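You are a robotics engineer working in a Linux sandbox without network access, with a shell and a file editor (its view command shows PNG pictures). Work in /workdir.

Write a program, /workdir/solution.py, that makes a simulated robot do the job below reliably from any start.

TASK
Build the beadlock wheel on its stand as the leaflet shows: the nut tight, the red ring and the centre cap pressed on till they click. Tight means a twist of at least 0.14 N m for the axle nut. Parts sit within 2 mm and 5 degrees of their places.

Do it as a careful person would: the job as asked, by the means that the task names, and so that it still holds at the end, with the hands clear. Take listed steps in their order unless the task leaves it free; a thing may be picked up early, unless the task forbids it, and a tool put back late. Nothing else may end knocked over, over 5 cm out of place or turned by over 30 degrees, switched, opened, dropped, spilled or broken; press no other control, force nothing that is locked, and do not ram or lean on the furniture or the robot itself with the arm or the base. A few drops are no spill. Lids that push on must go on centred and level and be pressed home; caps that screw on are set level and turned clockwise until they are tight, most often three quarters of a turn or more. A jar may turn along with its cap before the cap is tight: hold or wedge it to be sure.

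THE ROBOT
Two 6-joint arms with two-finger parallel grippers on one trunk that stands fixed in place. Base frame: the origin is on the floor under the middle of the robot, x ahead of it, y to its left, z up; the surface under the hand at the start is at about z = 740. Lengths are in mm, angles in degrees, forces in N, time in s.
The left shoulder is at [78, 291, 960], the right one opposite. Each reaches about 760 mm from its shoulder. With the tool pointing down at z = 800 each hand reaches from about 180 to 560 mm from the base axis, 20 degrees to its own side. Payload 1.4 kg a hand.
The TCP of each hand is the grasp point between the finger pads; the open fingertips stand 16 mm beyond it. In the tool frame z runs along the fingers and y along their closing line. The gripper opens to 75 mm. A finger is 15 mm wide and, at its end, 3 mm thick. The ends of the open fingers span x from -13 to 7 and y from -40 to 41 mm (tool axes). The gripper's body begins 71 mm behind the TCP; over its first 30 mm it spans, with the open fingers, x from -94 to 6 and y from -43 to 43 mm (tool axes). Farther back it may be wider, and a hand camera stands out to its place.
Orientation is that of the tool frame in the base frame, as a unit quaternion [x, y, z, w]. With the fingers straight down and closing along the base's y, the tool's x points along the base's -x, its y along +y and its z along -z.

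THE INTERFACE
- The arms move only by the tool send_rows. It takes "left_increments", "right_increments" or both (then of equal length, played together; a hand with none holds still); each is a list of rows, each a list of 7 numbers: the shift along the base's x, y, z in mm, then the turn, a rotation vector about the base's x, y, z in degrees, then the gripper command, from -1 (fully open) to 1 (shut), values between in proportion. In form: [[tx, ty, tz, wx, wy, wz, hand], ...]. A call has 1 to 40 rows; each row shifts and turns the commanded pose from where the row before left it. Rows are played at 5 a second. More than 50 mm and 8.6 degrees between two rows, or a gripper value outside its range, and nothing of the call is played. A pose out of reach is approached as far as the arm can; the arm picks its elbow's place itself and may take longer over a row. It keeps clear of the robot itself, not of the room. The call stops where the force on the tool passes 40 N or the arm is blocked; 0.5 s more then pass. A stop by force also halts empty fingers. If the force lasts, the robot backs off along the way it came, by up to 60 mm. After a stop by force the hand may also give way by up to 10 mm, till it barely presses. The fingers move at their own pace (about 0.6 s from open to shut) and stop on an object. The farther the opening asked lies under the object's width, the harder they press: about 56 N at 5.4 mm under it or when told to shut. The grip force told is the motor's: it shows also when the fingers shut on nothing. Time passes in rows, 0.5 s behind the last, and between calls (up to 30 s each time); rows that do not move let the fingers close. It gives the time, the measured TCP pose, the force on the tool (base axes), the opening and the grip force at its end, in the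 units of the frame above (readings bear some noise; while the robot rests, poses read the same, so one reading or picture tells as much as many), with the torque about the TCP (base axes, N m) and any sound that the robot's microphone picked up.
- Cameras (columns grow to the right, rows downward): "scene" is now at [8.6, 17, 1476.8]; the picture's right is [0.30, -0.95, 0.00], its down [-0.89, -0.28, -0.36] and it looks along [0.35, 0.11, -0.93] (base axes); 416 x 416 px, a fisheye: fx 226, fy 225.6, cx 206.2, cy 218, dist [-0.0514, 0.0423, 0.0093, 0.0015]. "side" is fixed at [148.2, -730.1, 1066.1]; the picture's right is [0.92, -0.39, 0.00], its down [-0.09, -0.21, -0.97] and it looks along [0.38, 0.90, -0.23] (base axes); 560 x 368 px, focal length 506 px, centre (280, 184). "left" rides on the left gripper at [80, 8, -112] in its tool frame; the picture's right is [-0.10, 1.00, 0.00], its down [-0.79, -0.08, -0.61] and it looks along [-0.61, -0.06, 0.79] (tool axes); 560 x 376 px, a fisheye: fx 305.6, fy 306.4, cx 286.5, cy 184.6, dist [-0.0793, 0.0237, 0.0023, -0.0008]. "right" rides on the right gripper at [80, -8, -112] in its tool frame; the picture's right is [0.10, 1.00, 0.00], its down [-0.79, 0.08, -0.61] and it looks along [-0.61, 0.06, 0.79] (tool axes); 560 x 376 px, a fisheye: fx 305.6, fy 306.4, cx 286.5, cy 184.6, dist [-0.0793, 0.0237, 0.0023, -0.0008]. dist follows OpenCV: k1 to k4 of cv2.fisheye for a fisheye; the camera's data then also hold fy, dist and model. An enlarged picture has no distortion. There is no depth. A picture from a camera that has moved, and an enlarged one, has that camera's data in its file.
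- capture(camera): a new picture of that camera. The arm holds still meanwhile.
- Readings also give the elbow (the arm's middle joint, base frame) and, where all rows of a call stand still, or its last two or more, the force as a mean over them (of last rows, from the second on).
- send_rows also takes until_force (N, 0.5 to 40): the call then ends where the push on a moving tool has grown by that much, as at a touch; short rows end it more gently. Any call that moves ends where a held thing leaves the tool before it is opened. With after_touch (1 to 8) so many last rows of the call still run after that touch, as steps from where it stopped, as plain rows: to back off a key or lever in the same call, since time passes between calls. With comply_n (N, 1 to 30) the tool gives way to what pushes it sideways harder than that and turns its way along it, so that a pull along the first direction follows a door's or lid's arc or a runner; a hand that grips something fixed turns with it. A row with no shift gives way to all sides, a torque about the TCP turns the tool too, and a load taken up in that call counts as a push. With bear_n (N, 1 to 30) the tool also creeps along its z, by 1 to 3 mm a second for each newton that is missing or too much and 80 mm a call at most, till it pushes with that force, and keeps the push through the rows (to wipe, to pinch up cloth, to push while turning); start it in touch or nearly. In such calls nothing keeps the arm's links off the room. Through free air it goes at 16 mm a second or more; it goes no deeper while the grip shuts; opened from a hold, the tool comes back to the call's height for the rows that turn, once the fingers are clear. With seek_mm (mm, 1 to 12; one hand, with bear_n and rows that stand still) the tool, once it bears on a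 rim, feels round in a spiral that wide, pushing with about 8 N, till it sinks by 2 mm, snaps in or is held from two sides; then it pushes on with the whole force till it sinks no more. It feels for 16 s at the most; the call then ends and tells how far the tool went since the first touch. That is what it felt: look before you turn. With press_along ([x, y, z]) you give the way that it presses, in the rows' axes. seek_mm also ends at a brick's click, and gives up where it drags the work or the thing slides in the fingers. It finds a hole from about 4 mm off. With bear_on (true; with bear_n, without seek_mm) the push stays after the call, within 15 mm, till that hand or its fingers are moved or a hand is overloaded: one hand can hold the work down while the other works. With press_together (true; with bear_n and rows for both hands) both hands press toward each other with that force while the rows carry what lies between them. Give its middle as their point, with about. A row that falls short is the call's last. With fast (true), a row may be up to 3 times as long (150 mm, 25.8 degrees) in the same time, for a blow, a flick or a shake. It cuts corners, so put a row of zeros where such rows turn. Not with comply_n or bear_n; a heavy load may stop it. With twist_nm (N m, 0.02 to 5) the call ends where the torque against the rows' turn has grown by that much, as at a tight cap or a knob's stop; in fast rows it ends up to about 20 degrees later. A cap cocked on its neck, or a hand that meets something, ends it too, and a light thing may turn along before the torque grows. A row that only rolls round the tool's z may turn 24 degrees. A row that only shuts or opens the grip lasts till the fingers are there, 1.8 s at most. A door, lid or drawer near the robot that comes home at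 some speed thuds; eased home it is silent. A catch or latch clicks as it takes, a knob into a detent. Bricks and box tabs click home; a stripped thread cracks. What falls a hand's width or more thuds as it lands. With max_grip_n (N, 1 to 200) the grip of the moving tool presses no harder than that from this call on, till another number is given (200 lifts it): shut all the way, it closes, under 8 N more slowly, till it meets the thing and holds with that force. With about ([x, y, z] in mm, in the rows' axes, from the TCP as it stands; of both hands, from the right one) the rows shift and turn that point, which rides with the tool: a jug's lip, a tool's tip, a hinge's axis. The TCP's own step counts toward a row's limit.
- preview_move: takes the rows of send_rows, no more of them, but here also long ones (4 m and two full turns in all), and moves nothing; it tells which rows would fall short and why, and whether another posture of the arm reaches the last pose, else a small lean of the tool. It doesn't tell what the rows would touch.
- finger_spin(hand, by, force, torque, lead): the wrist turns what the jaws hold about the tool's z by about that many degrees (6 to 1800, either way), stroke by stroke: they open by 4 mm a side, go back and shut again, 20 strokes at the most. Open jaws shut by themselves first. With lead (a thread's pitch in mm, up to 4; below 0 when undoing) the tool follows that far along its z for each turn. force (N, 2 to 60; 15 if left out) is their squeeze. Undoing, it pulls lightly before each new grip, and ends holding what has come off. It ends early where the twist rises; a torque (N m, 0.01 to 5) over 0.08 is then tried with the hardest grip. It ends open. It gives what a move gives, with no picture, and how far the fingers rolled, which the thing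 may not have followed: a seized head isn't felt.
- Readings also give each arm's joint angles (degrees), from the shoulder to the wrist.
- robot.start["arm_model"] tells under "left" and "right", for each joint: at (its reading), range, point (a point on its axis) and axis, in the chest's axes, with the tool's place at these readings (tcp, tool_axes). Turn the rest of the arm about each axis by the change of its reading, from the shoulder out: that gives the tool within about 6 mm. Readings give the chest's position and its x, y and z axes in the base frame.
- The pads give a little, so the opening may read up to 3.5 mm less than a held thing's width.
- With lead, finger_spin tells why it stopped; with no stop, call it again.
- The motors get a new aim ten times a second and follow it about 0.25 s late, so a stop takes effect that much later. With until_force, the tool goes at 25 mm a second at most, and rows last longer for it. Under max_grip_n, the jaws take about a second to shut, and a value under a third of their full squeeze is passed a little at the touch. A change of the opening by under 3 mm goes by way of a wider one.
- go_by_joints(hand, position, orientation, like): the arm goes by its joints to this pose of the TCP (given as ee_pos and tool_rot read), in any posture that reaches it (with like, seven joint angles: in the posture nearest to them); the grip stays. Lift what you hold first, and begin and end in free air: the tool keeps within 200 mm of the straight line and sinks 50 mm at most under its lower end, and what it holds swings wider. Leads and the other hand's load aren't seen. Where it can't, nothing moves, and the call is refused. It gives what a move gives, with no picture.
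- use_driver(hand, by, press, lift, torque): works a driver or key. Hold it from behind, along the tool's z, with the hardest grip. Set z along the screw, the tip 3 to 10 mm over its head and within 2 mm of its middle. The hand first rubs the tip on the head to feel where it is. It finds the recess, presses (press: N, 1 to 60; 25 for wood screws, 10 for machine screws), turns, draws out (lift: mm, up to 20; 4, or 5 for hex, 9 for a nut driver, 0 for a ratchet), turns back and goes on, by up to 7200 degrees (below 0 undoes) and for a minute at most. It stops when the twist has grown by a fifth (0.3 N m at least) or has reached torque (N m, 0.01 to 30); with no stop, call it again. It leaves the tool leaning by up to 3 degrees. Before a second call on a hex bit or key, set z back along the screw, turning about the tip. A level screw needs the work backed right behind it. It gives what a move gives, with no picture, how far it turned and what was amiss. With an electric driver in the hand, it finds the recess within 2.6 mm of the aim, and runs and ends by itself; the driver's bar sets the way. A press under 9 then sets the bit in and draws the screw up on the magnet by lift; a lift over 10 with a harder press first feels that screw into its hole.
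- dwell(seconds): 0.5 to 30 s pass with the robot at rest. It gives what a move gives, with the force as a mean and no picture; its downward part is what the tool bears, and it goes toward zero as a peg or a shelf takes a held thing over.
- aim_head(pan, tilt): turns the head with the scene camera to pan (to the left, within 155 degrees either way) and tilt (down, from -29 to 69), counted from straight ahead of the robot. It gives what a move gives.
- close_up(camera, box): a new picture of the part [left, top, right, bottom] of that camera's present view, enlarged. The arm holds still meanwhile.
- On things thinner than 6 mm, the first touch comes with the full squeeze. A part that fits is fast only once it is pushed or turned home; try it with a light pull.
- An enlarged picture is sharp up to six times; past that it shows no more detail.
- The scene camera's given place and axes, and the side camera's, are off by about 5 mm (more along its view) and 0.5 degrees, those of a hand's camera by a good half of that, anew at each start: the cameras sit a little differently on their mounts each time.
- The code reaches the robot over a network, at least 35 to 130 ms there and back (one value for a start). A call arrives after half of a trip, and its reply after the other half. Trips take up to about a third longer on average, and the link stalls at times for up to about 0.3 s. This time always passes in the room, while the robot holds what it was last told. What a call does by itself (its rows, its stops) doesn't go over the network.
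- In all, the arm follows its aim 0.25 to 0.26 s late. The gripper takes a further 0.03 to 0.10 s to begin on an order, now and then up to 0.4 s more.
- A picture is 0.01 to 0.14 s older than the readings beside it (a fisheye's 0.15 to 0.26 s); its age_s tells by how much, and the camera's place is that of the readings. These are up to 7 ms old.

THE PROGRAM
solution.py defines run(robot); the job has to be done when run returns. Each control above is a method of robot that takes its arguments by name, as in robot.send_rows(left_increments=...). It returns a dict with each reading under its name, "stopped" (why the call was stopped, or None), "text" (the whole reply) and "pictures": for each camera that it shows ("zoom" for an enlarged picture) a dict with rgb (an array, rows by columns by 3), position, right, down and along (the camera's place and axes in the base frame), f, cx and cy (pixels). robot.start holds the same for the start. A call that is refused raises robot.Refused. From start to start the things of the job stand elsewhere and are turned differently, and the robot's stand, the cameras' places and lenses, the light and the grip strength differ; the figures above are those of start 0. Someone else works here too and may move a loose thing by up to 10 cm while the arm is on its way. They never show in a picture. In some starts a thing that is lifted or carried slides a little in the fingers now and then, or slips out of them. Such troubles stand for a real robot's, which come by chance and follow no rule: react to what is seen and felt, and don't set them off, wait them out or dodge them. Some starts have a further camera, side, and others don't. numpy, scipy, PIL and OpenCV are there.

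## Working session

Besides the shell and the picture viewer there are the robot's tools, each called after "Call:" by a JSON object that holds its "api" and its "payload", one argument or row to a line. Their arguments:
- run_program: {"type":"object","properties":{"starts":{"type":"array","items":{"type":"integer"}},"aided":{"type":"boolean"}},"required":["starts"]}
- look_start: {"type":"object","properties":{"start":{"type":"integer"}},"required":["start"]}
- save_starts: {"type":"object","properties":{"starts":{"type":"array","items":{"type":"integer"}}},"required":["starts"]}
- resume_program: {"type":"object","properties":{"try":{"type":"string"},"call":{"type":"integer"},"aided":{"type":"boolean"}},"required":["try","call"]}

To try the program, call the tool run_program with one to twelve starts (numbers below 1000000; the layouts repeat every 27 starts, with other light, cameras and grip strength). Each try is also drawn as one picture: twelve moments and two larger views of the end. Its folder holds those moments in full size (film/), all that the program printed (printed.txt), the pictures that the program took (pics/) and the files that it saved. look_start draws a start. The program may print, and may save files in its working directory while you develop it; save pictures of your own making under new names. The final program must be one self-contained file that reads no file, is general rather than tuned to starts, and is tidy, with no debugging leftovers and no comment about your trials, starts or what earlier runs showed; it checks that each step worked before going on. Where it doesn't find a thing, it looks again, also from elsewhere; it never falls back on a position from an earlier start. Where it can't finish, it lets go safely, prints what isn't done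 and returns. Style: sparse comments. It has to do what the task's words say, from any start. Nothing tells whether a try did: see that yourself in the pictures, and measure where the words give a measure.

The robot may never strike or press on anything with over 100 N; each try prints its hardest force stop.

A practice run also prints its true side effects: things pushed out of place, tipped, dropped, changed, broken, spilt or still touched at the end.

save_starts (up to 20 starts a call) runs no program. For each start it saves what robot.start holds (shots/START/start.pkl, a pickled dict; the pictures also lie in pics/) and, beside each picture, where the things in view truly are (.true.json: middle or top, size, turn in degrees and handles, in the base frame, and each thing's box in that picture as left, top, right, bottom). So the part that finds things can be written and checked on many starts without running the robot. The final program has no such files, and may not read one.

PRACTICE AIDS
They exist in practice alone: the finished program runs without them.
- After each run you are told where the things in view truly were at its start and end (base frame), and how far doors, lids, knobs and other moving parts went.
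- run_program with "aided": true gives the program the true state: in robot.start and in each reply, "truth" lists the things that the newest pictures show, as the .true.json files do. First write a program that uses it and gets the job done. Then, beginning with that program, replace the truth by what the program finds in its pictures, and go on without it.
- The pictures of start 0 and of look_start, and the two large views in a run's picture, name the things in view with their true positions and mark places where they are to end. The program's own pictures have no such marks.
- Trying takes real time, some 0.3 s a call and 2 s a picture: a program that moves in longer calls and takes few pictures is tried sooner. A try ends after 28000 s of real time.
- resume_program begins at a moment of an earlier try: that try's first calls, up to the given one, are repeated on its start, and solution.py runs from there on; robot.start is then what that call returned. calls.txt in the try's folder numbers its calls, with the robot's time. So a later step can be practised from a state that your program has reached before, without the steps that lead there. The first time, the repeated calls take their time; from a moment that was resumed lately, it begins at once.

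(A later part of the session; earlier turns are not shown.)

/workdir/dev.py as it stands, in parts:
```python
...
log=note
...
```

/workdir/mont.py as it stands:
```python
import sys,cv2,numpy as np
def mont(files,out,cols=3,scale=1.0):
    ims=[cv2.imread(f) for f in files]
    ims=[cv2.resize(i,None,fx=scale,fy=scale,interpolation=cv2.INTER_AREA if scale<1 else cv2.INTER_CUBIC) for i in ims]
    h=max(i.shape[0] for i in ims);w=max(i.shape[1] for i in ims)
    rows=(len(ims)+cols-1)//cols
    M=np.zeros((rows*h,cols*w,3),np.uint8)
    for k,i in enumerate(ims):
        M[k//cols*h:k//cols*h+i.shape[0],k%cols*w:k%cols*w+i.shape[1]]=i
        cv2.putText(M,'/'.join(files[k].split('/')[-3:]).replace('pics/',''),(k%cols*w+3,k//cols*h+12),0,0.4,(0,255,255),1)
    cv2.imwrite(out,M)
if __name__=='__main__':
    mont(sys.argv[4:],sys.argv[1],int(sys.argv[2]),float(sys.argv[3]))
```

```bash
cd /workdir; cat t22.out; cat > lg.sh <<'EOF'
#!/bin/bash
grep -v "fix\|   stand\|   hand\|still\|since\|  lag\|locate" runs/$1*/log.txt -h | cut -c1-${2:-230}
EOF
chmod +x lg.sh; ./lg.sh 030 260
```

```text
0 l30/-10   l30/-15   l-45/90   l30/0     r30/30    r30/0     l30/-29   l30/0     11s
1 r20/-10   l20/-15   l-45/60   l30/-59   r10/15    r20/0     r10/0     r10/30    12s
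2 l10/-10   l10/30    l-45/30   l20/0     l20/0     l10/0     l30/15    l10/0     10s
3 l20/-8    r30/0     l-45/30   l30/0     l10/-15   l20/0     l30/0     l10/0     11s
4 r20/-23   l30/15    l-45/90   l30/0     r20/0     l30/-30   r20/0     r20/15    13s
5 l30/5     l30/0     l-45/75   l30/0     l30/0     l30/0     l30/0     r50/0>410,-71 13s
6 r30/17    l20/15    l-45/75   l20/0     l30/0     l20/0     l20/0     r30/0     11s
7 r30/-28   l20/-15   l-45/75   l20/0     l20/-45   l20/0     r30/0     l30/0     14s
8 r20/71    l30/0>498,53 r-45/75   r20/0     r20/0     r40/0>410,-70 r20/0     r20/0     18s
9 l40/-20>498,264 r30/-15   l-45/75   l20/0     r30/30    r30/0     l20/0     l20/0     13s
10 l20/2     l20/75    l-45/30   l20/0     l30/0     l30/0     l30/0     l40/0>390,40 13s
11 l30/-50   r30/0     r45/-90   l30/0     r20/30    l30/0     r20/0     l30/0     13s
12 l30/-12   l30/15    l-45/75   l30/0     r30/0     l30/0     l30/0     r30/0     13s
13 r-30/-50>356,53 l20/0     l-45/75   r20/0     r10/-15   l20/0     r10/15    r20/0     12s
14 l30/25    r20/0     l-45/75   l30/0     r20/-15   r20/0     r20/60    l30/0     14s
15 l20/0     r20/0     l-45/60   r10/30    r10/0     r10/15    r-20/-15>286,53 l20/0     16s
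16 l20/-26   l20/30    l-45/60   l20/0     l30/0     l20/0     l20/-15   l20/0     12s
17 l30/25    l0/0      l-45/30   l-20/0>365,590 l0/0      l0/-60    l0/0      l0/-30    11s
18 l30/-8    l30/-14   l-45/75   l30/0     l30/15    l30/-15   l30/0     l30/0     10s
19 l30/24    l20/0     l-45/75   l20/-30   l20/0     r30/0     r30/0     l20/0     14s
20 l20/18    l20/0     l-45/60   r20/0     r10/0     r10/0     r10/30    l-30/75>445,141 15s
21 l20/-18   l20/0     l-45/60   l20/0     l20/0     l20/-60   l20/-30   r30/-60   13s
22 r30/-3    l30/-15   r45/-75   r20/0     r10/60    r10/0     r10/0     r-20/0>321,17 15s
23 l-20/43>498,264 l20/0     l-45/75   l20/0     l20/0     r40/0>286,52 r30/0     r30/0     15s
24 l20/0     l10/0     l-45/45   l10/0     l30/0     l30/0     r30/0>315,40 l20/0     11s
25 l30/12    r20/0     r-45/60   l30/-30   r10/0     r40/15>374,35 r10/0     r10/0     14s
26 r30/11    r40/0>286,52 l-45/45   l20/0     l30/0     l20/0     l20/0     l20/-15   15s
survey 1.0 [459.13 168.88 740.  ] 0.86 0.67
    [578.13 108.1  740.  ] 0.82
    [359.65  74.59 740.  ] 0.74
    [463.22 315.8  740.  ] 0.68
    [311.43 332.91 740.  ] 0.66
    [462.61  35.43 740.  ] 0.68
    [ 378.64 -102.23  740.  ] 0.67
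    [305.9   69.28 740.  ] 0.76
    [343.52 169.96 740.  ] 0.44
===== hub 0.0 ('sim 7 real 33 cpu 18', {'send_rows': (2, 4), 'aim_head': (1, 2), 'capture': (1, 1), 'close_up': (8, 8)})
plan 3.44 left [np.float64(-39.360697606096466), 10]
fingers [-3.83 -0.73 -0.7 ] 0.87
anchor [-4.34 -3.55  0.32 -1.66  0.29  3.41] [ 5.62 -4.53  0.  ] 0.84 0.67
plan 2.61 left [np.float64(-34.3615971843883), 10]
above [ 1.36  1.82  0.62  0.01 -0.24  1.04]
down [ 1.27  1.13  0.44 -0.17 -0.    0.27] [ 0.7 -0.4  1.6]
gap 13.5 14 [ 1.12  1.65 -0.35 -0.04  0.04  0.33] [ 0.6  0.4 -0.2]
   grip [-0.37 -0.59  0.   -0.36  1.23 -0.25] 0.5
 rehearse [ 0.65 -1.16  0.4 ] 1.01
 rehearse [-0.06 -0.01  0.09] 0.07
 try [ 0.24  0.14 67.92] 0.39 [ 0.3 -0.6  1.7] 
 deeper [ 0.98  0.41 66.32] 0.61 [ 1.7 -2.1  0.5] 
lowered [-0.5 -0.5  2.6]
pressed [ 0.29 -0.27 26.21] 0.56 [ 0.6 -0.9  8.2]
on stack [(np.float64(25.4), 0.62), (np.float64(25.8), 0.62), (np.float64(26.2), 0.61), (np.float64(33.8), 0.33), (np.float64(37.4), 0.28), (np.float64(38.8), 0.26), (np.float64(40.0), 0.25), (np.float64(49.0), 0.15), (np.float64(50.4), 0.14), (np.float64(56.8
placed [ 0.03 -0.19 25.39] -0.02 0.96 0.62
===== back rim half 0.0 ('sim 81 real 156 cpu 37', {'send_rows': (25, 69), 'aim_head': (1, 2), 'capture': (1, 1), 'close_up': (26, 44)})
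plan 7.68 left [np.float64(7.499205623037355), 0]
plan 7.67 left [np.float64(7.138298979172666), 0]
above [ 0.19 -0.82  1.48  0.22 -0.35  0.13]
down [ 2.25 -0.19 -1.08 -0.09 -0.47 -0.55] [ 0.2 -0.2  6.4]
gap 54.6 56 [ 2.17 -0.3  -1.44 -0.02 -0.46 -0.58] [ 0.9 -0.4 -0.2]
   grip [ 0.24 -0.28  0.    0.3  -0.26 -0.06] 0.57
 rehearse [2.93 2.78 0.67] 0.57
 rehearse [0.7  0.7  1.66] 0.26
 try [-0.39  0.86 43.67] 0.15 [-0.8  0.8  1.2] 
lowered [-0.2 -0.1  1.2]
pressed [ 0.01  0.61 15.93] 0.53 [-1.8  1.3  6.5]
on stack [(np.float64(18.2), 0.68), (np.float64(18.2), 0.69), (np.float64(18.3), 0.68), (np.float64(19.2), 0.32), (np.float64(24.5), 0.19), (np.float64(28.1), 0.17), (np.float64(31.5), 0.16), (np.float64(38.4), 0.09), (np.float64(41.0), 0.08), (np.float64(45.1
placed [-0.26  0.21 18.17] 0.24 0.26 0.68
===== tyre 0.0 ('sim 145 real 270 cpu 62', {'send_rows': (46, 128), 'aim_head': (1, 2), 'capture': (1, 1), 'close_up': (40, 72)})
plan 5.77 left [np.float64(32.272363026700326), -45]
plan 5.9 left [np.float64(32.30606068313094), -45]
above [ 1.19 -1.35  0.93 -0.34 -0.25  0.02]
down [ 1.7  -0.42 -0.76 -0.25 -0.32 -0.17] [-0.8  1.1  5.7]
gap 41.9 43 [ 1.53 -1.5  -1.4  -0.26 -0.31 -0.34] [-1.2 -0.6  0.8]
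   grip [ 0.18 -0.35 -0.27  0.76 -0.15  0.  ] 0.95
 rehearse [-3.21  3.92 -3.62] 0.79
 rehearse [-1.11  1.82 -2.52] 0.79
 rehearse [-0.7   1.45 -3.28] 0.68
 try [-0.74  0.43 19.42] 0.49 [0.4 0.3 3.3] 
lowered [-5.3  0.9  4. ]
pressed [ 1.83 -1.53 18.07] 0.62 [-1.5  0.8  7.8]
on stack [(np.float64(19.3), 0.93), (np.float64(19.4), 0.93), (np.float64(23.5), 0.13), (np.float64(29.4), 0.08), (np.float64(33.8), 0.16)]
placed [-0.38  0.11 19.32] 0.07 0.31 0.93
===== brass ring 0.0 ('sim 207 real 383 cpu 80', {'send_rows': (68, 192), 'aim_head': (1, 2), 'capture': (1, 1), 'close_up': (55, 104)})
plan 4.26 left [np.float64(-51.59184677681371), 20]
plan 4.14 left [np.float64(-51.491036911222054), 20]
above [-0.33  2.87 -4.92  0.81  0.46 -0.01]
above [ 1.77  0.33  1.54 -0.01 -0.26  0.03]
down [-0.12  2.65 -3.19  0.42  0.01 -0.02] [ 0.2 -1.   2.2]
gap 50.0 50.7 [-1.23  1.86 -3.32  0.38  0.15 -0.09] [-0.3  0.1 -0.2]
   grip [-0.22  0.16  0.01 -0.06 -0.15  0.09] 0.69
 rehearse [-1.24 -1.6  -0.81] 2.24
 rehearse [-1.38 -0.61 -0.68] 0.55
 rehearse [-1.24 -1.26 -0.38] 0.47
 try [-0.41 -1.47 54.17] 1.51 [0.7 0.1 1.5] 
 deeper [-1.07  0.26 46.07] 0.51 [-4.3  1.3 -0.5] 
lowered [-4.9  2.1 -0.8]
on stack [(np.float64(30.7), 0.66), (np.float64(30.9), 0.67), (np.float64(33.6), 0.43), (np.float64(34.1), 0.4), (np.float64(38.6), 0.25), (np.float64(43.1), 0.13), (np.float64(47.9), 0.1), (np.float64(53.4), 0.26), (np.float64(53.5), 0.26), (np.float64(56.6),
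placed [-0.22 -0.12 30.73] 0.13 0.97 0.66
hub [-0.69 -0.09 26.34] 41.56 0.66
===== front rim half 0.0 ('sim 265 real 488 cpu 98', {'send_rows': (91, 245), 'aim_head': (1, 2), 'capture': (1, 1), 'close_up': (72, 137)})
plan 3.08 left [np.float64(-33.283820086124415), 20]
plan 3.09 left [np.float64(-33.23341733385069), 20]
above [-2.74  0.78 -3.78  0.66  0.87  0.08]
above [-1.14  0.16 -2.18  0.25  0.06  0.04]
down [-0.04 -0.34 -0.96  0.07 -0.03 -0.02] [-0.4 -0.3  4.6]
gap 42.4 43.4 [-1.22 -0.76 -2.19  0.09  0.14 -0.14] [-1.   1.  -0.2]
   grip [-0.09 -0.82  0.   -0.43  0.4  -0.05] 0.67
 rehearse [ 0.65  0.2  -1.03] 0.26
 try [-0.72  0.51 48.27] 0.33 [-0.4  0.2  0.9] 
lowered [-4.   2.6  1.2]
pressed [-0.    0.45 43.35] 0.18 [-1.2  1.8  5.9]
on stack [(np.float64(43.8), 0.67), (np.float64(43.8), 0.67), (np.float64(47.7), 0.28), (np.float64(53.0), 0.15), (np.float64(55.6), 0.13), (np.float64(58.5), 0.12), (np.float64(61.8), 0.13)]
placed [-0.07 -0.01 43.76] 0.14 0.47 0.67
===== nut 0.0 ('sim 320 real 590 cpu 119', {'send_rows': (112, 297), 'aim_head': (1, 2), 'capture': (1, 1), 'close_up': (87, 166)})
plan 1.81 left [np.float64(-36.919032492510176), 10]
plan 1.81 left [np.float64(-36.8853712985612), 10]
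above [-0.05 -0.05  1.19  0.48  0.09  0.12]
down [-0.36 -0.21 -0.1   0.03 -0.18 -0.16] [ 0.2 -0.1  2. ]
gap 18.4 20 [-0.65 -0.27 -0.44  0.08 -0.15 -0.19] [0.5 0.1 0.1]
   grip [-0.33 -0.29 -0.    0.34  0.17 -0.03] 0.54
 rehearse [ 0.01 -1.31  1.13] 0.45
 rehearse [ 0.62 -1.75  0.69] 0.21
 rehearse [-0.54 -0.31 -0.35] 0.24
 try [-0.34 -0.43 67.63] 0.73 [ 0.3 -1.1  3.8] 
on stack [(np.float64(62.3), 0.27), (np.float64(66.4), 0.59), (np.float64(66.7), 0.59), (np.float64(66.9), 0.57), (np.float64(74.0), 0.16), (np.float64(79.2), 0.17), (np.float64(79.5), 0.17)]
placed [ 0.33 -0.52 66.65] -0.07 0.56 0.59
sweep left 10 200.0
stroke 66.1 19.0 [-3.6  1.2  3.3] [-0.04  0.    0.06] [ 0.17  1.79 -0.38  0.66  0.74 -1.03]
stroke 65.54 19.0 [-4.5  2.   1.6] [-0.05 -0.02  0.06] [ 0.3   1.84 -0.67  1.    0.31 -0.84]
stroke 64.99 19.2 [-4.9  1.4  3. ] [-0.04  0.01  0.08] [ 0.3   1.91 -0.74  1.01  0.34 -0.63]
stroke 64.43 19.3 [-3.8  0.9  2.5] [-0.06 -0.05  0.04] [ 0.25  1.95 -0.65  0.93  0.32 -0.85]
  nut [ 0.27 -0.06 64.71] 0.5
stroke 64.16 19.4 [-4.2  2.1  2. ] [-0.06  0.    0.09] [ 0.31  1.78 -0.41  0.68  0.58 -0.87]
stroke 63.6 19.0 [-5.6  2.   3. ] [-0.09 -0.03  0.05] [ 0.29  2.03 -0.65  0.85  0.57 -0.77]
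stroke 63.05 19.3 [-1.5  0.7  2.6] [-0.06 -0.02  0.07] [ 0.33  2.   -0.61  0.95  0.61 -0.9 ]
stroke 62.49 19.2 [-3.4  2.   2. ] [-0.04  0.02  0.07] [ 0.18  1.83 -0.46  0.74  0.58 -0.79]
  nut [ 0.02 -0.04 62.83] 0.49
stroke 62.27 19.3 [-3.8  1.8  2.9] [-0.05 -0.02  0.06] [ 0.24  1.78 -0.43  0.76  0.62 -0.8 ]
stroke 61.72 18.6 [-4.4  1.8  1.5] [-0.08 -0.05  0.06] [ 0.23  1.97 -0.81  1.16  0.59 -0.88]
  nut [ 0.04  0.19 61.56] 0.46
T0 [ 0.03 -0.08 -0.05] 18.8 50.1 {'hexagon h': (75.0, 784.0), 'front rim': (-41.0, 797.0), 'axle nut': (178.0, 811.0), 'wheel sta': (-90.0, 776.0)}
T 74 lag [-0.01  0.12 -0.08  0.05  0.05  0.31] F [ 3.5 -0.8  5.3] T [-0.01 -0.02  0.08] 18.8  {'hexagon h': (75.0, 784.0), 'front rim': (-41.0, 797.0), 'axle nut': (170.0, 811.0), 'wheel sta': (-90.0, 776.0)}
T 66 lag [ 0.02  0.06 -0.08  0.01  0.11  0.25] F [ 5.1 -2.2  1.8] T [0.08 0.22 0.04] 18.8  {'hexagon h': (75.0, 784.0), 'front rim': (-42.0, 797.0), 'axle nut': (162.0, 811.0), 'wheel sta': (-90.0, 776.0)}
T 58 lag [-0.05 -0.04  0.12 -0.18  0.02  0.36] F [ 5.8 -2.4  1.4] T [0.1  0.21 0.05] 18.8  {'hexagon h': (75.0, 784.0), 'front rim': (-42.0, 797.0), 'axle nut': (155.0, 810.0), 'wheel sta': (-90.0, 776.0)}
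T 50 lag [ 0.04 -0.11  0.26 -0.28  0.07  0.73] F [ 4.9 -1.6  0.7] T [-0.08 -0.02  0.05] 18.8  {'hexagon h': (75.0, 784.0), 'front rim': (-42.0, 797.0), 'axle nut': (147.0, 810.0), 'wheel sta': (-90.0, 776.0)}
T 42 lag [ 0.02 -0.1   0.22 -0.25 -0.13  0.53] F [ 4.5 -1.8  2.6] T [0.21 0.28 0.05] 18.8  {'hexagon h': (74.0, 784.0), 'front rim': (-43.0, 797.0), 'axle nut': (139.0, 810.0), 'wheel sta': (-90.0, 776.0)}
T 34 lag [ 0.05 -0.11  0.25 -0.27 -0.16  0.65] F [ 5.1 -1.   0.2] T [0.1  0.07 0.05] 18.8  {'hexagon h': (74.0, 784.0), 'front rim': (-43.0, 797.0), 'axle nut': (131.0, 810.0), 'wheel sta': (-90.0, 776.0)}
T 26 lag [ 0.   -0.14  0.31 -0.36 -0.28  0.54] F [ 3.5 -2.7  0. ] T [0.17 0.26 0.08] 18.8  {'hexagon h': (74.0, 784.0), 'front rim': (-44.0, 797.0), 'axle nut': (123.0, 810.0), 'wheel sta': (-90.0, 776.0)}
T 18 lag [-0.03 -0.18  0.34 -0.39 -0.25  0.46] F [ 3.8 -1.7  0.4] T [0.19 0.16 0.06] 18.8  {'hexagon h': (74.0, 784.0), 'front rim': (-44.0, 796.0), 'axle nut': (115.0, 810.0), 'wheel sta': (-90.0, 776.0)}
T 10 lag [-0.02 -0.22  0.43 -0.48 -0.2   0.52] F [ 3.4 -2.3  0.6] T [0.28 0.13 0.06] 18.7  {'hexagon h': (74.0, 784.0), 'front rim': (-45.0, 796.0), 'axle nut': (107.0, 810.0), 'wheel sta': (-90.0, 776.0)}
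T 2 lag [-0.04 -0.24  0.49 -0.53 -0.17  0.76] F [ 3.4 -1.   0.3] T [0.23 0.1  0.06] 18.7  {'hexagon h': (73.0, 784.0), 'front rim': (-45.0, 796.0), 'axle nut': (100.0, 810.0), 'wheel sta': (-90.0, 776.0)}
T -6 lag [-0.05 -0.26  0.53 -0.6  -0.21  0.77] F [ 3.6 -1.6  0.8] T [0.22 0.1  0.12] 18.7  {'hexagon h': (73.0, 784.0), 'front rim': (-46.0, 796.0), 'axle nut': (92.0, 810.0), 'wheel sta': (-90.0, 776.0)}
T -14 lag [-0.02 -0.32  0.61 -0.74 -0.25  0.57] F [ 3.8 -1.5  0.9] T [0.19 0.09 0.09] 18.7  {'hexagon h': (73.0, 784.0), 'front rim': (-47.0, 796.0), 'axle nut': (84.0, 810.0), 'wheel sta': (-90.0, 776.0)}
T -22 lag [-0.06 -0.31  0.62 -0.8  -0.19  0.61] F [-2.1  0.8 -2.4] T [ 0.12 -0.01  0.13] 18.7  {'hexagon h': (73.0, 784.0), 'front rim': (-48.0, 796.0), 'axle nut': (76.0, 810.0), 'wheel sta': (-90.0, 776.0)}
T -30 lag [-0.05 -0.36  0.7  -0.87 -0.16  0.8 ] F [-1.4 -0.1 -3. ] T [ 0.05 -0.07  0.11] 18.7  {'hexagon h': (72.0, 784.0), 'front rim': (-49.0, 796.0), 'axle nut': (68.0, 810.0), 'wheel sta': (-90.0, 776.0)}
T -38 lag [-0.04  0.19 -0.07 -0.09 -0.13  0.92] F [-6.1  2.4  3.5] T [-0.01 -0.19  0.14] 18.7  {'hexagon h': (72.0, 784.0), 'front rim': (-50.0, 796.0), 'axle nut': (61.0, 810.0), 'wheel sta': (-90.0, 776.0)}
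T -46 lag [-0.02  0.16 -0.   -0.17 -0.04  1.03] F [-5.5  0.9  3.3] T [ 0.15 -0.1   0.12] 18.7  {'hexagon h': (72.0, 784.0), 'front rim': (-51.0, 796.0), 'axle nut': (53.0, 810.0), 'wheel sta': (-90.0, 776.0)}
T -54 lag [-0.01  0.18 -0.02 -0.2  -0.15  0.9 ] F [-4.6  0.6  2.1] T [ 0.05 -0.17  0.14] 18.7  {'hexagon h': (72.0, 784.0), 'front rim': (-51.0, 796.0), 'axle nut': (45.0, 810.0), 'wheel sta': (-90.0, 776.0)}
T -62 lag [-0.01  0.12  0.08 -0.31 -0.17  0.84] F [-3.9  1.6  2.7] T [ 0.08 -0.07  0.11] 18.7  {'hexagon h': (71.0, 784.0), 'front rim': (-52.0, 796.0), 'axle nut': (37.0, 810.0), 'wheel sta': (-90.0, 776.0)}
T -70 lag [ 0.01  0.08  0.17 -0.38 -0.14  0.93] F [-4.6  1.7  3.1] T [ 0.09 -0.17  0.14] 18.7  {'hexagon h': (71.0, 784.0), 'front rim': (-53.0, 796.0), 'axle nut': (29.0, 810.0), 'wheel sta': (-90.0, 776.0)}
T -78 lag [ 0.02  0.03  0.28 -0.49 -0.17  0.74] F [-4.9  1.   2.8] T [ 0.06 -0.11  0.18] 18.7  {'hexagon h': (71.0, 784.0), 'front rim': (-54.0, 796.0), 'axle nut': (22.0, 810.0), 'wheel sta': (-90.0, 776.0)}
T -86 lag [-0.   -0.01  0.33 -0.64 -0.16  1.05] F [-4.6  1.3  2.7] T [ 0.1  -0.13  0.21] 18.7  {'hexagon h': (70.0, 784.0), 'front rim': (-54.0, 796.0), 'axle nut': (14.0, 810.0), 'wheel sta': (-90.0, 776.0)}
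T -90 lag [-0.01 -0.02  0.34 -0.6  -0.2   0.96] F [-5.7  1.   2.3] T [ 0.08 -0.12  0.17] 18.7  {'hexagon h': (70.0, 784.0), 'front rim': (-55.0, 796.0), 'axle nut': (10.0, 810.0), 'wheel sta': (-90.0, 776.0)}
T -98 lag [-0.04 -0.04  0.38 -0.65 -0.27  1.01] F [-4.   0.6  3.1] T [ 0.05 -0.11  0.15] 18.7  {'hexagon h': (70.0, 784.0), 'front rim': (-55.0, 796.0), 'axle nut': (2.0, 810.0), 'wheel sta': (-90.0, 776.0)}
T -106 lag [-0.04 -0.05  0.44 -0.64 -0.37  0.86] F [-5.   1.   2.2] T [ 0.02 -0.08  0.16] 18.2  {'hexagon h': (69.0, 784.0), 'front rim': (-56.0, 796.0), 'axle nut': (-5.0, 810.0), 'wheel sta': (-90.0, 776.0)}
T -114 lag [-0.03 -0.06  0.46 -0.71 -0.37  1.23] F [-4.8  1.7  2.2] T [ 0.02 -0.01  0.19] 18.2  {'hexagon h': (69.0, 784.0), 'front rim': (-56.0, 796.0), 'axle nut': (-13.0, 810.0), 'wheel sta': (-90.0, 776.0)}
T -118 lag [-0.03  0.    0.37 -0.55 -0.4   1.09] F [-4.3  2.6  3.6] T [-0.13 -0.03  0.2 ] 18.2  {'hexagon h': (69.0, 784.0), 'front rim': (-57.0, 796.0), 'axle nut': (-17.0, 810.0), 'wheel sta': (-90.0, 776.0)}
relaxed [-0.03 -0.07  0.03] {'hexagon h': (69.0, 784.0), 'front rim': (-57.0, 796.0), 'axle nut': (-17.0, 810.0), 'wheel sta': (-90.0, 776.0)}
T0 [-0.03 -0.15  0.  ] 18.7 54.9 {'hexagon h': (69.0, 784.0), 'front rim': (-55.0, 796.0), 'axle nut': (-16.0, 810.0), 'wheel sta': (-90.0, 776.0)}
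T 74 lag [ 0.07  0.08 -0.06  0.13  0.06  1.19] F [ 0.2 -0.7  2.4] T [-0.02  0.    0.17] 18.7  {'hexagon h': (68.0, 784.0), 'front rim': (-56.0, 796.0), 'axle nut': (-23.0, 810.0), 'wheel sta': (-90.0, 776.0)}
T 66 lag [ 0.02 -0.13  0.17  0.02 -0.01  1.23] F [ 5.1 -2.6  1.8] T [0.2  0.2  0.18] 18.7  {'hexagon h': (68.0, 784.0), 'front rim': (-57.0, 796.0), 'axle nut': (-31.0, 810.0), 'wheel sta': (-90.0, 776.0)}
T 58 lag [ 0.07 -0.14  0.19  0.06  0.06  1.45] F [ 5.8 -2.5  1.4] T [0.2  0.18 0.23] 18.7  {'hexagon h': (68.0, 784.0), 'front rim': (-58.0, 796.0), 'axle nut': (-39.0, 810.0), 'wheel sta': (-90.0, 776.0)}
T 54 lag [ 0.08 -0.15  0.22  0.05  0.07  1.57] F [ 3.3 -3.4  0.8] T [0.2  0.22 0.25] 18.7  {'hexagon h': (67.0, 784.0), 'front rim': (-59.0, 796.0), 'axle nut': (-42.0, 810.0), 'wheel sta': (-90.0, 776.0)}
T 50 lag [ 0.08 -0.2   0.29 -0.06  0.05  1.61] F [ 4.3 -2.2  1.2] T [0.08 0.09 0.22] 18.7  {'hexagon h': (67.0, 784.0), 'front rim': (-59.0, 796.0), 'axle nut': (-46.0, 810.0), 'wheel sta': (-90.0, 776.0)}
T 46 lag [ 0.04 -0.18  0.26  0.   -0.02  1.71] F [ 3.2 -2.1  1.7] T [0.2  0.07 0.27] 18.7  {'hexagon h': (67.0, 784.0), 'front rim': (-60.0, 796.0), 'axle nut': (-50.0, 810.0), 'wheel sta': (-90.0, 776.0)}
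T 42 lag [ 0.03 -0.16  0.24  0.04 -0.02  1.93] F [ 2.7 -2.3  1.2] T [0.23 0.16 0.27] 18.7  {'hexagon h': (67.0, 784.0), 'front rim': (-60.0, 796.0), 'axle nut': (-54.0, 810.0), 'wheel sta': (-90.0, 776.0)}
T 38 lag [ 0.11 -0.18  0.28  0.05 -0.03  2.18] F [ 4.1 -1.5  1.9] T [0.21 0.12 0.35] 18.7  {'hexagon h': (66.0, 784.0), 'front rim': (-61.0, 796.0), 'axle nut': (-57.0, 810.0), 'wheel sta': (-90.0, 776.0)}
T 34 lag [ 0.07 -0.18  0.26  0.1  -0.09  2.36] F [ 3.3 -1.5  0.5] T [0.12 0.12 0.33] 18.7  {'hexagon h': (66.0, 784.0), 'front rim': (-61.0, 796.0), 'axle nut': (-61.0, 810.0), 'wheel sta': (-90.0, 776.0)}
T 30 lag [ 0.01 -0.18  0.26  0.07 -0.18  2.32] F [ 2.4 -1.5 -0.7] T [0.13 0.01 0.4 ] 18.7  {'hexagon h': (66.0, 784.0), 'front rim': (-62.0, 796.0), 'axle nut': (-65.0, 810.0), 'wheel sta': (-90.0, 776.0)}
T 26 lag [-0.01 -0.17  0.25  0.15 -0.06  2.82] F [ 0.5 -0.9 -1.8] T [0.1  0.08 0.39] 18.7  {'hexagon h': (65.0, 784.0), 'front rim': (-62.0, 796.0), 'axle nut': (-68.0, 810.0), 'wheel sta': (-90.0, 776.0)}
T 22 lag [-0.05 -0.19  0.32  0.09 -0.01  3.03] F [ 0.6 -1.1 -0.3] T [0.1 0.1 0.4] 18.7  {'hexagon h': (65.0, 784.0), 'front rim': (-63.0, 796.0), 'axle nut': (-72.0, 810.0), 'wheel sta': (-90.0, 776.0)}
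T 18 lag [-0.08 -0.18  0.33  0.12 -0.02  3.14] F [ 1.6 -0.8 -0.4] T [0.1  0.05 0.52] 18.7  {'hexagon h': (64.0, 784.0), 'front rim': (-63.0, 796.0), 'axle nut': (-75.0, 810.0), 'wheel sta': (-91.0, 776.0)}
T 14 lag [-0.17 -0.19  0.35  0.11 -0.15  3.44] F [ 2.5 -2.1  0.4] T [0.21 0.09 0.49] 18.7  {'hexagon h': (64.0, 784.0), 'front rim': (-64.0, 796.0), 'axle nut': (-79.0, 810.0), 'wheel sta': (-91.0, 776.0)}
T 10 lag [-0.15 -0.23  0.35  0.15  0.    3.83] F [ 2.8 -2.2  1.3] T [0.05 0.08 0.56] 18.7  {'hexagon h': (63.0, 784.0), 'front rim': (-65.0, 796.0), 'axle nut': (-82.0, 810.0), 'wheel sta': (-91.0, 776.0)}
T 6 lag [-0.19 -0.27  0.44  0.1  -0.07  3.72] F [ 3.7 -2.1  0.2] T [0.09 0.09 0.59] 18.8  {'hexagon h': (63.0, 784.0), 'front rim': (-65.0, 796.0), 'axle nut': (-84.0, 810.0), 'wheel sta': (-91.0, 776.0)}
T 2 lag [-0.13 -0.29  0.48 -0.02 -0.08  3.17] F [ 3.9 -1.6  1.4] T [0.1  0.1  0.47] 18.8  {'hexagon h': (63.0, 784.0), 'front rim': (-65.0, 796.0), 'axle nut': (-84.0, 810.0), 'wheel sta': (-91.0, 776.0)}
T -2 lag [-0.11 -0.28  0.48 -0.17  0.1   3.1 ] F [ 4.  -2.3  1.6] T [0.02 0.09 0.43] 18.8  {'hexagon h': (62.0, 784.0), 'front rim': (-65.0, 796.0), 'axle nut': (-85.0, 810.0), 'wheel sta': (-91.0, 776.0)}
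T -6 lag [-0.11 -0.3   0.53 -0.3  -0.02  2.36] F [ 0.8 -1.1 -0.3] T [0.12 0.09 0.34] 18.7  {'hexagon h': (62.0, 784.0), 'front rim': (-65.0, 796.0), 'axle nut': (-86.0, 810.0), 'wheel sta': (-91.0, 776.0)}
T -10 lag [-0.1  -0.29  0.53 -0.46  0.07  2.62] F [ 0.2  0.2 -0.9] T [-0.01  0.11  0.4 ] 18.3  {'hexagon h': (62.0, 784.0), 'front rim': (-65.0, 796.0), 'axle nut': (-86.0, 810.0), 'wheel sta': (-91.0, 776.0)}
T -14 lag [-0.13 -0.18  0.56 -0.54  0.09  2.94] F [-4.5  0.8  4.4] T [ 0.06 -0.02  0.52] 18.4  {'hexagon h': (62.0, 784.0), 'front rim': (-65.0, 796.0), 'axle nut': (-87.0, 810.0), 'wheel sta': (-91.0, 776.0)}
T -18 lag [-0.2  -0.2   0.59 -0.64  0.07  3.59] F [-1.9 -0.1  5. ] T [0.12 0.   0.55] 18.4  {'hexagon h': (62.0, 784.0), 'front rim': (-65.0, 796.0), 'axle nut': (-88.0, 810.0), 'wheel sta': (-91.0, 776.0)}
T -22 lag [-0.2  -0.17  0.51 -0.69  0.16  3.79] F [-5.9  1.9  3.9] T [ 0.06 -0.04  0.54] 18.4  {'hexagon h': (62.0, 784.0), 'front rim': (-65.0, 796.0), 'axle nut': (-89.0, 810.0), 'wheel sta': (-91.0, 776.0)}
T -26 lag [-0.21  0.03  0.15 -0.41  0.06  3.38] F [-5.7  0.9  2.9] T [ 0.04 -0.02  0.53] 18.4  {'hexagon h': (61.0, 784.0), 'front rim': (-65.0, 796.0), 'axle nut': (-90.0, 810.0), 'wheel sta': (-91.0, 776.0)}
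T -30 lag [-0.11  0.13 -0.01 -0.36  0.13  3.22] F [-4.9  1.4  3. ] T [ 0.06 -0.08  0.46] 18.6  {'hexagon h': (61.0, 784.0), 'front rim': (-65.0, 796.0), 'axle nut': (-90.0, 810.0), 'wheel sta': (-91.0, 776.0)}
T -34 lag [-0.06  0.18 -0.07 -0.26  0.15  2.85] F [-5.4  1.6  2.7] T [ 0.01 -0.05  0.4 ] 18.3  {'hexagon h': (61.0, 784.0), 'front rim': (-65.0, 796.0), 'axle nut': (-91.0, 810.0), 'wheel sta': (-91.0, 776.0)}
T -38 lag [-0.09  0.2  -0.11 -0.33  0.08  3.1 ] F [-4.3  0.5  3.7] T [ 0.   -0.04  0.52] 18.3  {'hexagon h': (61.0, 784.0), 'front rim': (-65.0, 796.0), 'axle nut': (-92.0, 810.0), 'wheel sta': (-91.0, 776.0)}
T -42 lag [-0.13  0.14 -0.04 -0.5   0.04  3.65] F [-4.2  1.2  2.9] T [ 0.06 -0.04  0.57] 18.9  {'hexagon h': (61.0, 784.0), 'front rim': (-66.0, 796.0), 'axle nut': (-92.0, 810.0), 'wheel sta': (-91.0, 776.0)}
relaxed [-0.03 -0.13  0.03] {'hexagon h': (61.0, 784.0), 'front rim': (-66.0, 796.0), 'axle nut': (-92.0, 810.0), 'wheel sta': (-91.0, 776.0)}
===== red ring 0.0 ('sim 707 real 1618 cpu 156', {'send_rows': (254, 1116), 'aim_head': (1, 2), 'capture': (1, 1), 'close_up': (167, 341)})
plan 7.75 left [np.float64(-5.300390543857066), 30]
plan 7.84 left [np.float64(-5.313915015523044), 30]
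above [-1.99 -1.74 -0.9  -0.11 -0.1  -0.14]
above [-0.13 -1.41 -0.58  0.19 -0.13 -0.27]
down [ 0.21 -1.55 -1.05 -0.38  0.02 -0.41] [0.4 0.1 4.1]
gap 56.4 58 [-0.48 -2.32 -2.16 -0.32  0.06 -0.46] [-0.9 -0.2  0.9]
   grip [-5.18  2.63 -0.   -0.09  1.06 -0.01] 0.08
 rehearse [-1.3  -0.41 -2.48] 0.35
 rehearse [-0.23 -0.47 -1.23] 0.34
 try [ 1.08 -1.06 64.9 ] 0.8 [-0.1  0.5  4.4] 
HEARD snap
press 4 [-1.9 -0.5  7.6] snap
on stack [(np.float64(63.9), 0.67), (np.float64(64.0), 0.66), (np.float64(69.7), 0.31), (np.float64(71.3), 0.32), (np.float64(76.0), 0.15)]
placed [ 0.18 -0.3  63.93] 0.01 0.25 0.67
===== cap 0.0 ('sim 759 real 1714 cpu 173', {'send_rows': (275, 1167), 'aim_head': (1, 2), 'capture': (1, 1), 'close_up': (182, 369)})
plan 2.18 left [np.float64(-43.13960916796952), 10]
plan 2.15 left [np.float64(-43.06328387338398), 10]
above [-0.24  0.37  1.63  0.07 -0.07 -0.11]
down [ 0.74 -1.02  0.83 -0.03 -0.23 -0.18] [ 0.5 -0.2  2.2]
gap 17.7 19 [ 0.83 -0.49  0.56  0.02 -0.19 -0.12] [-1.2  0.4  0.1]
   grip [ 0.21  0.05  0.   -0.11  0.63  0.05] 0.66
 rehearse [-0.38 -0.45 -1.53] 0.5
 try [-0.6   0.26 74.19] 0.77 [-0.1  0.2  3.2] 
press 4 [-1.3  0.3  4.8] 
HEARD snap
press 9 [-2.2  0.  12.3] snap
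on stack [(np.float64(72.2), 0.61), (np.float64(73.7), 0.55), (np.float64(77.5), 0.28), (np.float64(81.2), 0.22), (np.float64(85.7), 0.1)]
placed [ 0.4   0.   72.21] -0.16 1.26 0.61
===== ('sim 814 real 1816 cpu 187', {'send_rows': (298, 1231), 'aim_head': (1, 2), 'capture': (1, 1), 'close_up': (194, 394)})
```

View /workdir/runs/030_start2/film.png

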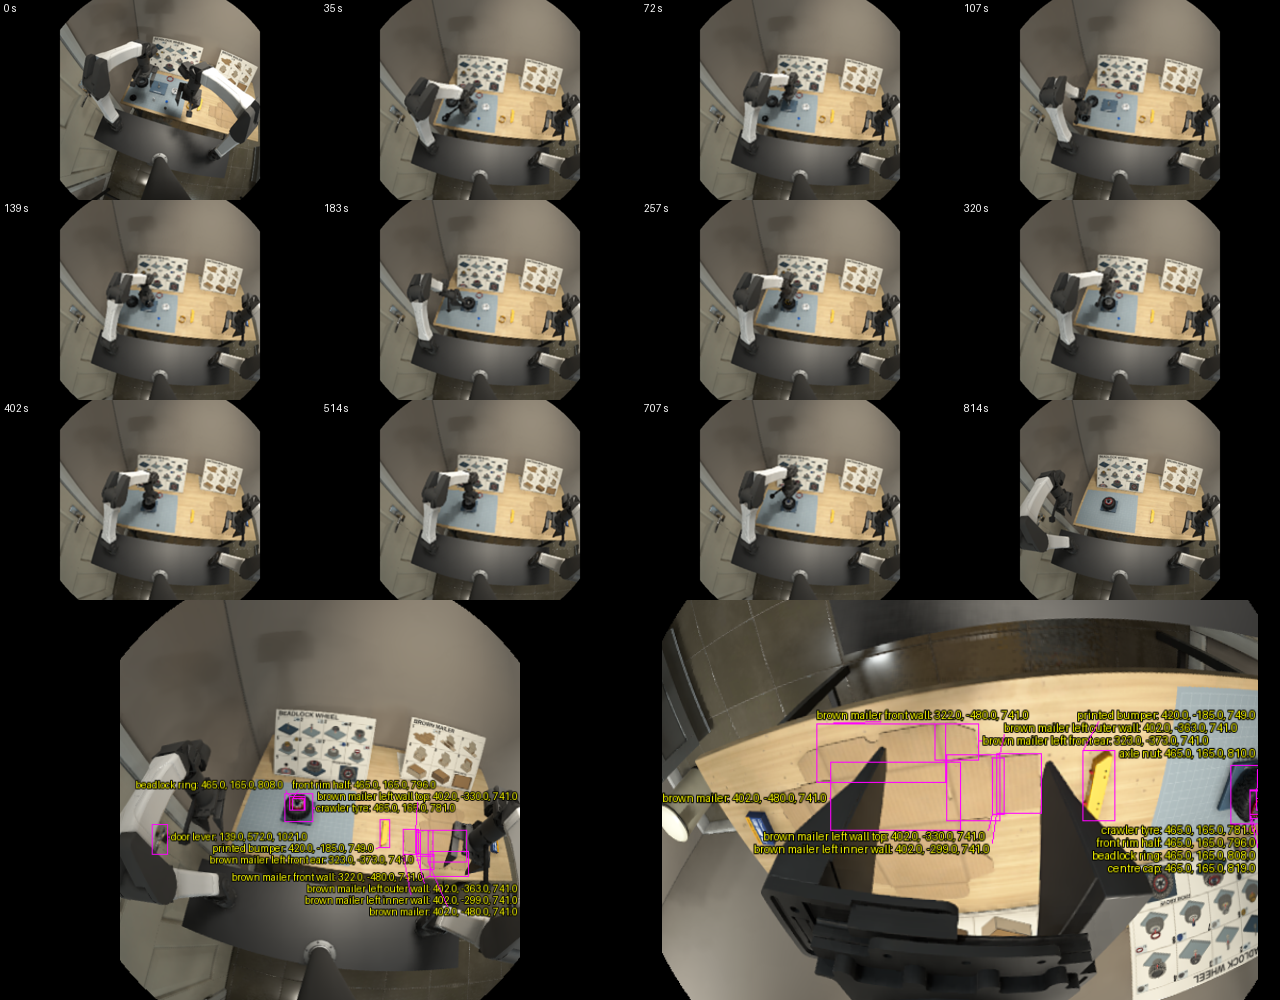

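```bash
cd /workdir && awk '/===== red ring/,/HEARD/' runs/030_start2/log.txt | cut -c1-200; ls runs/030_start2/*.png | sort -t/ -k3 -n | tail -32 | tr '\n' ' '
```

```text
===== red ring 0.0 ('sim 707 real 1618 cpu 156', {'send_rows': (254, 1116), 'aim_head': (1, 2), 'capture': (1, 1), 'close_up': (167, 341)})
plan 7.75 left [np.float64(-5.300390543857066), 30]
   fix [ 1.04  0.71  1.44 -0.14 -0.03  0.06] 4 [0.3  0.25 0.29]
   locate [580.11 107.22 740.  ] -0.0 0.69 True
plan 7.84 left [np.float64(-5.313915015523044), 30]
    lag [ 0.2   0.13  0.26 -0.45  0.09  0.03] [ 1  1  1 -1  1  1]
   fix [-0.57  0.71 -0.65  0.16  0.01  0.02] 3 [0.31 0.26 0.42]
   locate [578.06 107.79 740.  ] -0.0 0.49 True
above [-1.99 -1.74 -0.9  -0.11 -0.1  -0.14]
    lag [ 0.18  0.23 -0.32  0.08  0.18 -0.13] [ 1  1  1 -1  1  1]
   fix [0.36 0.23 0.26 0.03 0.08 0.09] 1 [0.31 0.27 0.46]
   locate [577.93 107.8  740.  ] -0.0 0.48 True
above [-0.13 -1.41 -0.58  0.19 -0.13 -0.27]
down [ 0.21 -1.55 -1.05 -0.38  0.02 -0.41] [0.4 0.1 4.1]
gap 56.4 58 [-0.48 -2.32 -2.16 -0.32  0.06 -0.46] [-0.9 -0.2  0.9]
   fix [-0.62 -0.2  -0.63  0.11 -0.02  0.06] 2 [0.23 0.36 0.58]
   grip [-5.18  2.63 -0.   -0.09  1.06 -0.01] 0.08
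   hand [-0.16 -0.37  0.04  0.08  0.09 -0.07] 0.82 [-0.2  -0.38  0.1   0.03  0.07 -0.18] 0.82
      since grip [-0.06 -0.36  0.13 -0.09  0.1   0.02]
   fix [-0.12 -1.23  0.83  0.06 -0.08 -0.04] 3 [0.2  0.21 0.19]
   hand [-0.02 -0.2   0.15  0.09 -0.05 -0.08] 0.64 [-0.11 -0.23  0.22  0.05 -0.17 -0.27] 0.63
      since grip [-0.21 -0.52  0.06 -0.19  0.1   0.05]
   still [-0.45 -0.26 -0.08  0.   -0.   -0.04] 0.45 [-0.52 -0.36 -0.1  -0.   -0.01 -0.77] 0.48
   stand [-0.45 -0.26 -0.08  0.   -0.   -0.04] 0.45 True
    lag [-0.2  -0.3   0.01 -0.3  -0.3  -0.03] [ 1  1  1 -1  1  1]
   hand [-0.55 -0.08 -0.38  0.21 -0.44 -0.19] 0.56 [-0.43 -0.12 -0.65  0.11 -0.42 -0.6 ] 0.56
      since grip [-0.18 -0.61  0.78 -0.6  -0.23  0.11]
   stand [-1.01  0.68  0.42  0.23 -0.09 -0.58] 0.45 False
 rehearse [-1.3  -0.41 -2.48] 0.35
    lag [-0.07 -0.28  0.22 -0.19 -0.01  0.21] [ 1  1  1 -1  1  1]
   hand [ 0.22 -0.08 -0.14 -0.01  0.12  0.01] 0.55 [ 0.42 -0.03 -0.48 -0.03  0.22  0.17] 0.55
      since grip [-0.23 -0.69  0.67 -0.54 -0.13  0.1 ]
   stand [-0.96  0.95  0.32  0.2  -0.03 -0.36] 0.44 False
 rehearse [-0.23 -0.47 -1.23] 0.34
   hand [-0.01 -0.14 -0.03  0.04 -0.65 -0.04] 0.6 [ 0.02 -0.22 -0.03  0.05 -0.61 -0.3 ] 0.61
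      since grip [-0.21 -0.85  0.65 -0.8  -0.73  0.1 ]
   stand [-1.22  0.67  0.33  0.18 -0.21 -0.78] 0.45 False
 try [ 1.08 -1.06 64.9 ] 0.8 [-0.1  0.5  4.4] 
HEARD snap
runs/030_start2/106_nut.png runs/030_start2/107_stand.png runs/030_start2/108_nut.png runs/030_start2/109_stand.png runs/030_start2/110_nut.png runs/030_start2/111_locate.png runs/030_start2/112_locate.png runs/030_start2/113_locate.png runs/030_start2/114_grip.png runs/030_start2/115_held.png runs/030_start2/116_held.png runs/030_start2/117_stand.png runs/030_start2/118_held.png runs/030_start2/119_stand.png runs/030_start2/120_held.png runs/030_start2/121_stand.png runs/030_start2/122_held.png runs/030_start2/123_stand.png runs/030_start2/124_stand.png runs/030_start2/125_placed.png runs/030_start2/126_locate.png runs/030_start2/127_locate.png runs/030_start2/128_grip.png runs/030_start2/129_held.png runs/030_start2/130_held.png runs/030_start2/131_stand.png runs/030_start2/132_held.png runs/030_start2/133_stand.png runs/030_start2/134_held.png runs/030_start2/135_stand.png runs/030_start2/136_stand.png runs/030_start2/137_placed.png 
```

```bash
cd /workdir && python3 mont.py v/a.png 3 1.0 runs/030_start2/11[1-6]_*.png
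```

```text
(no output)
```

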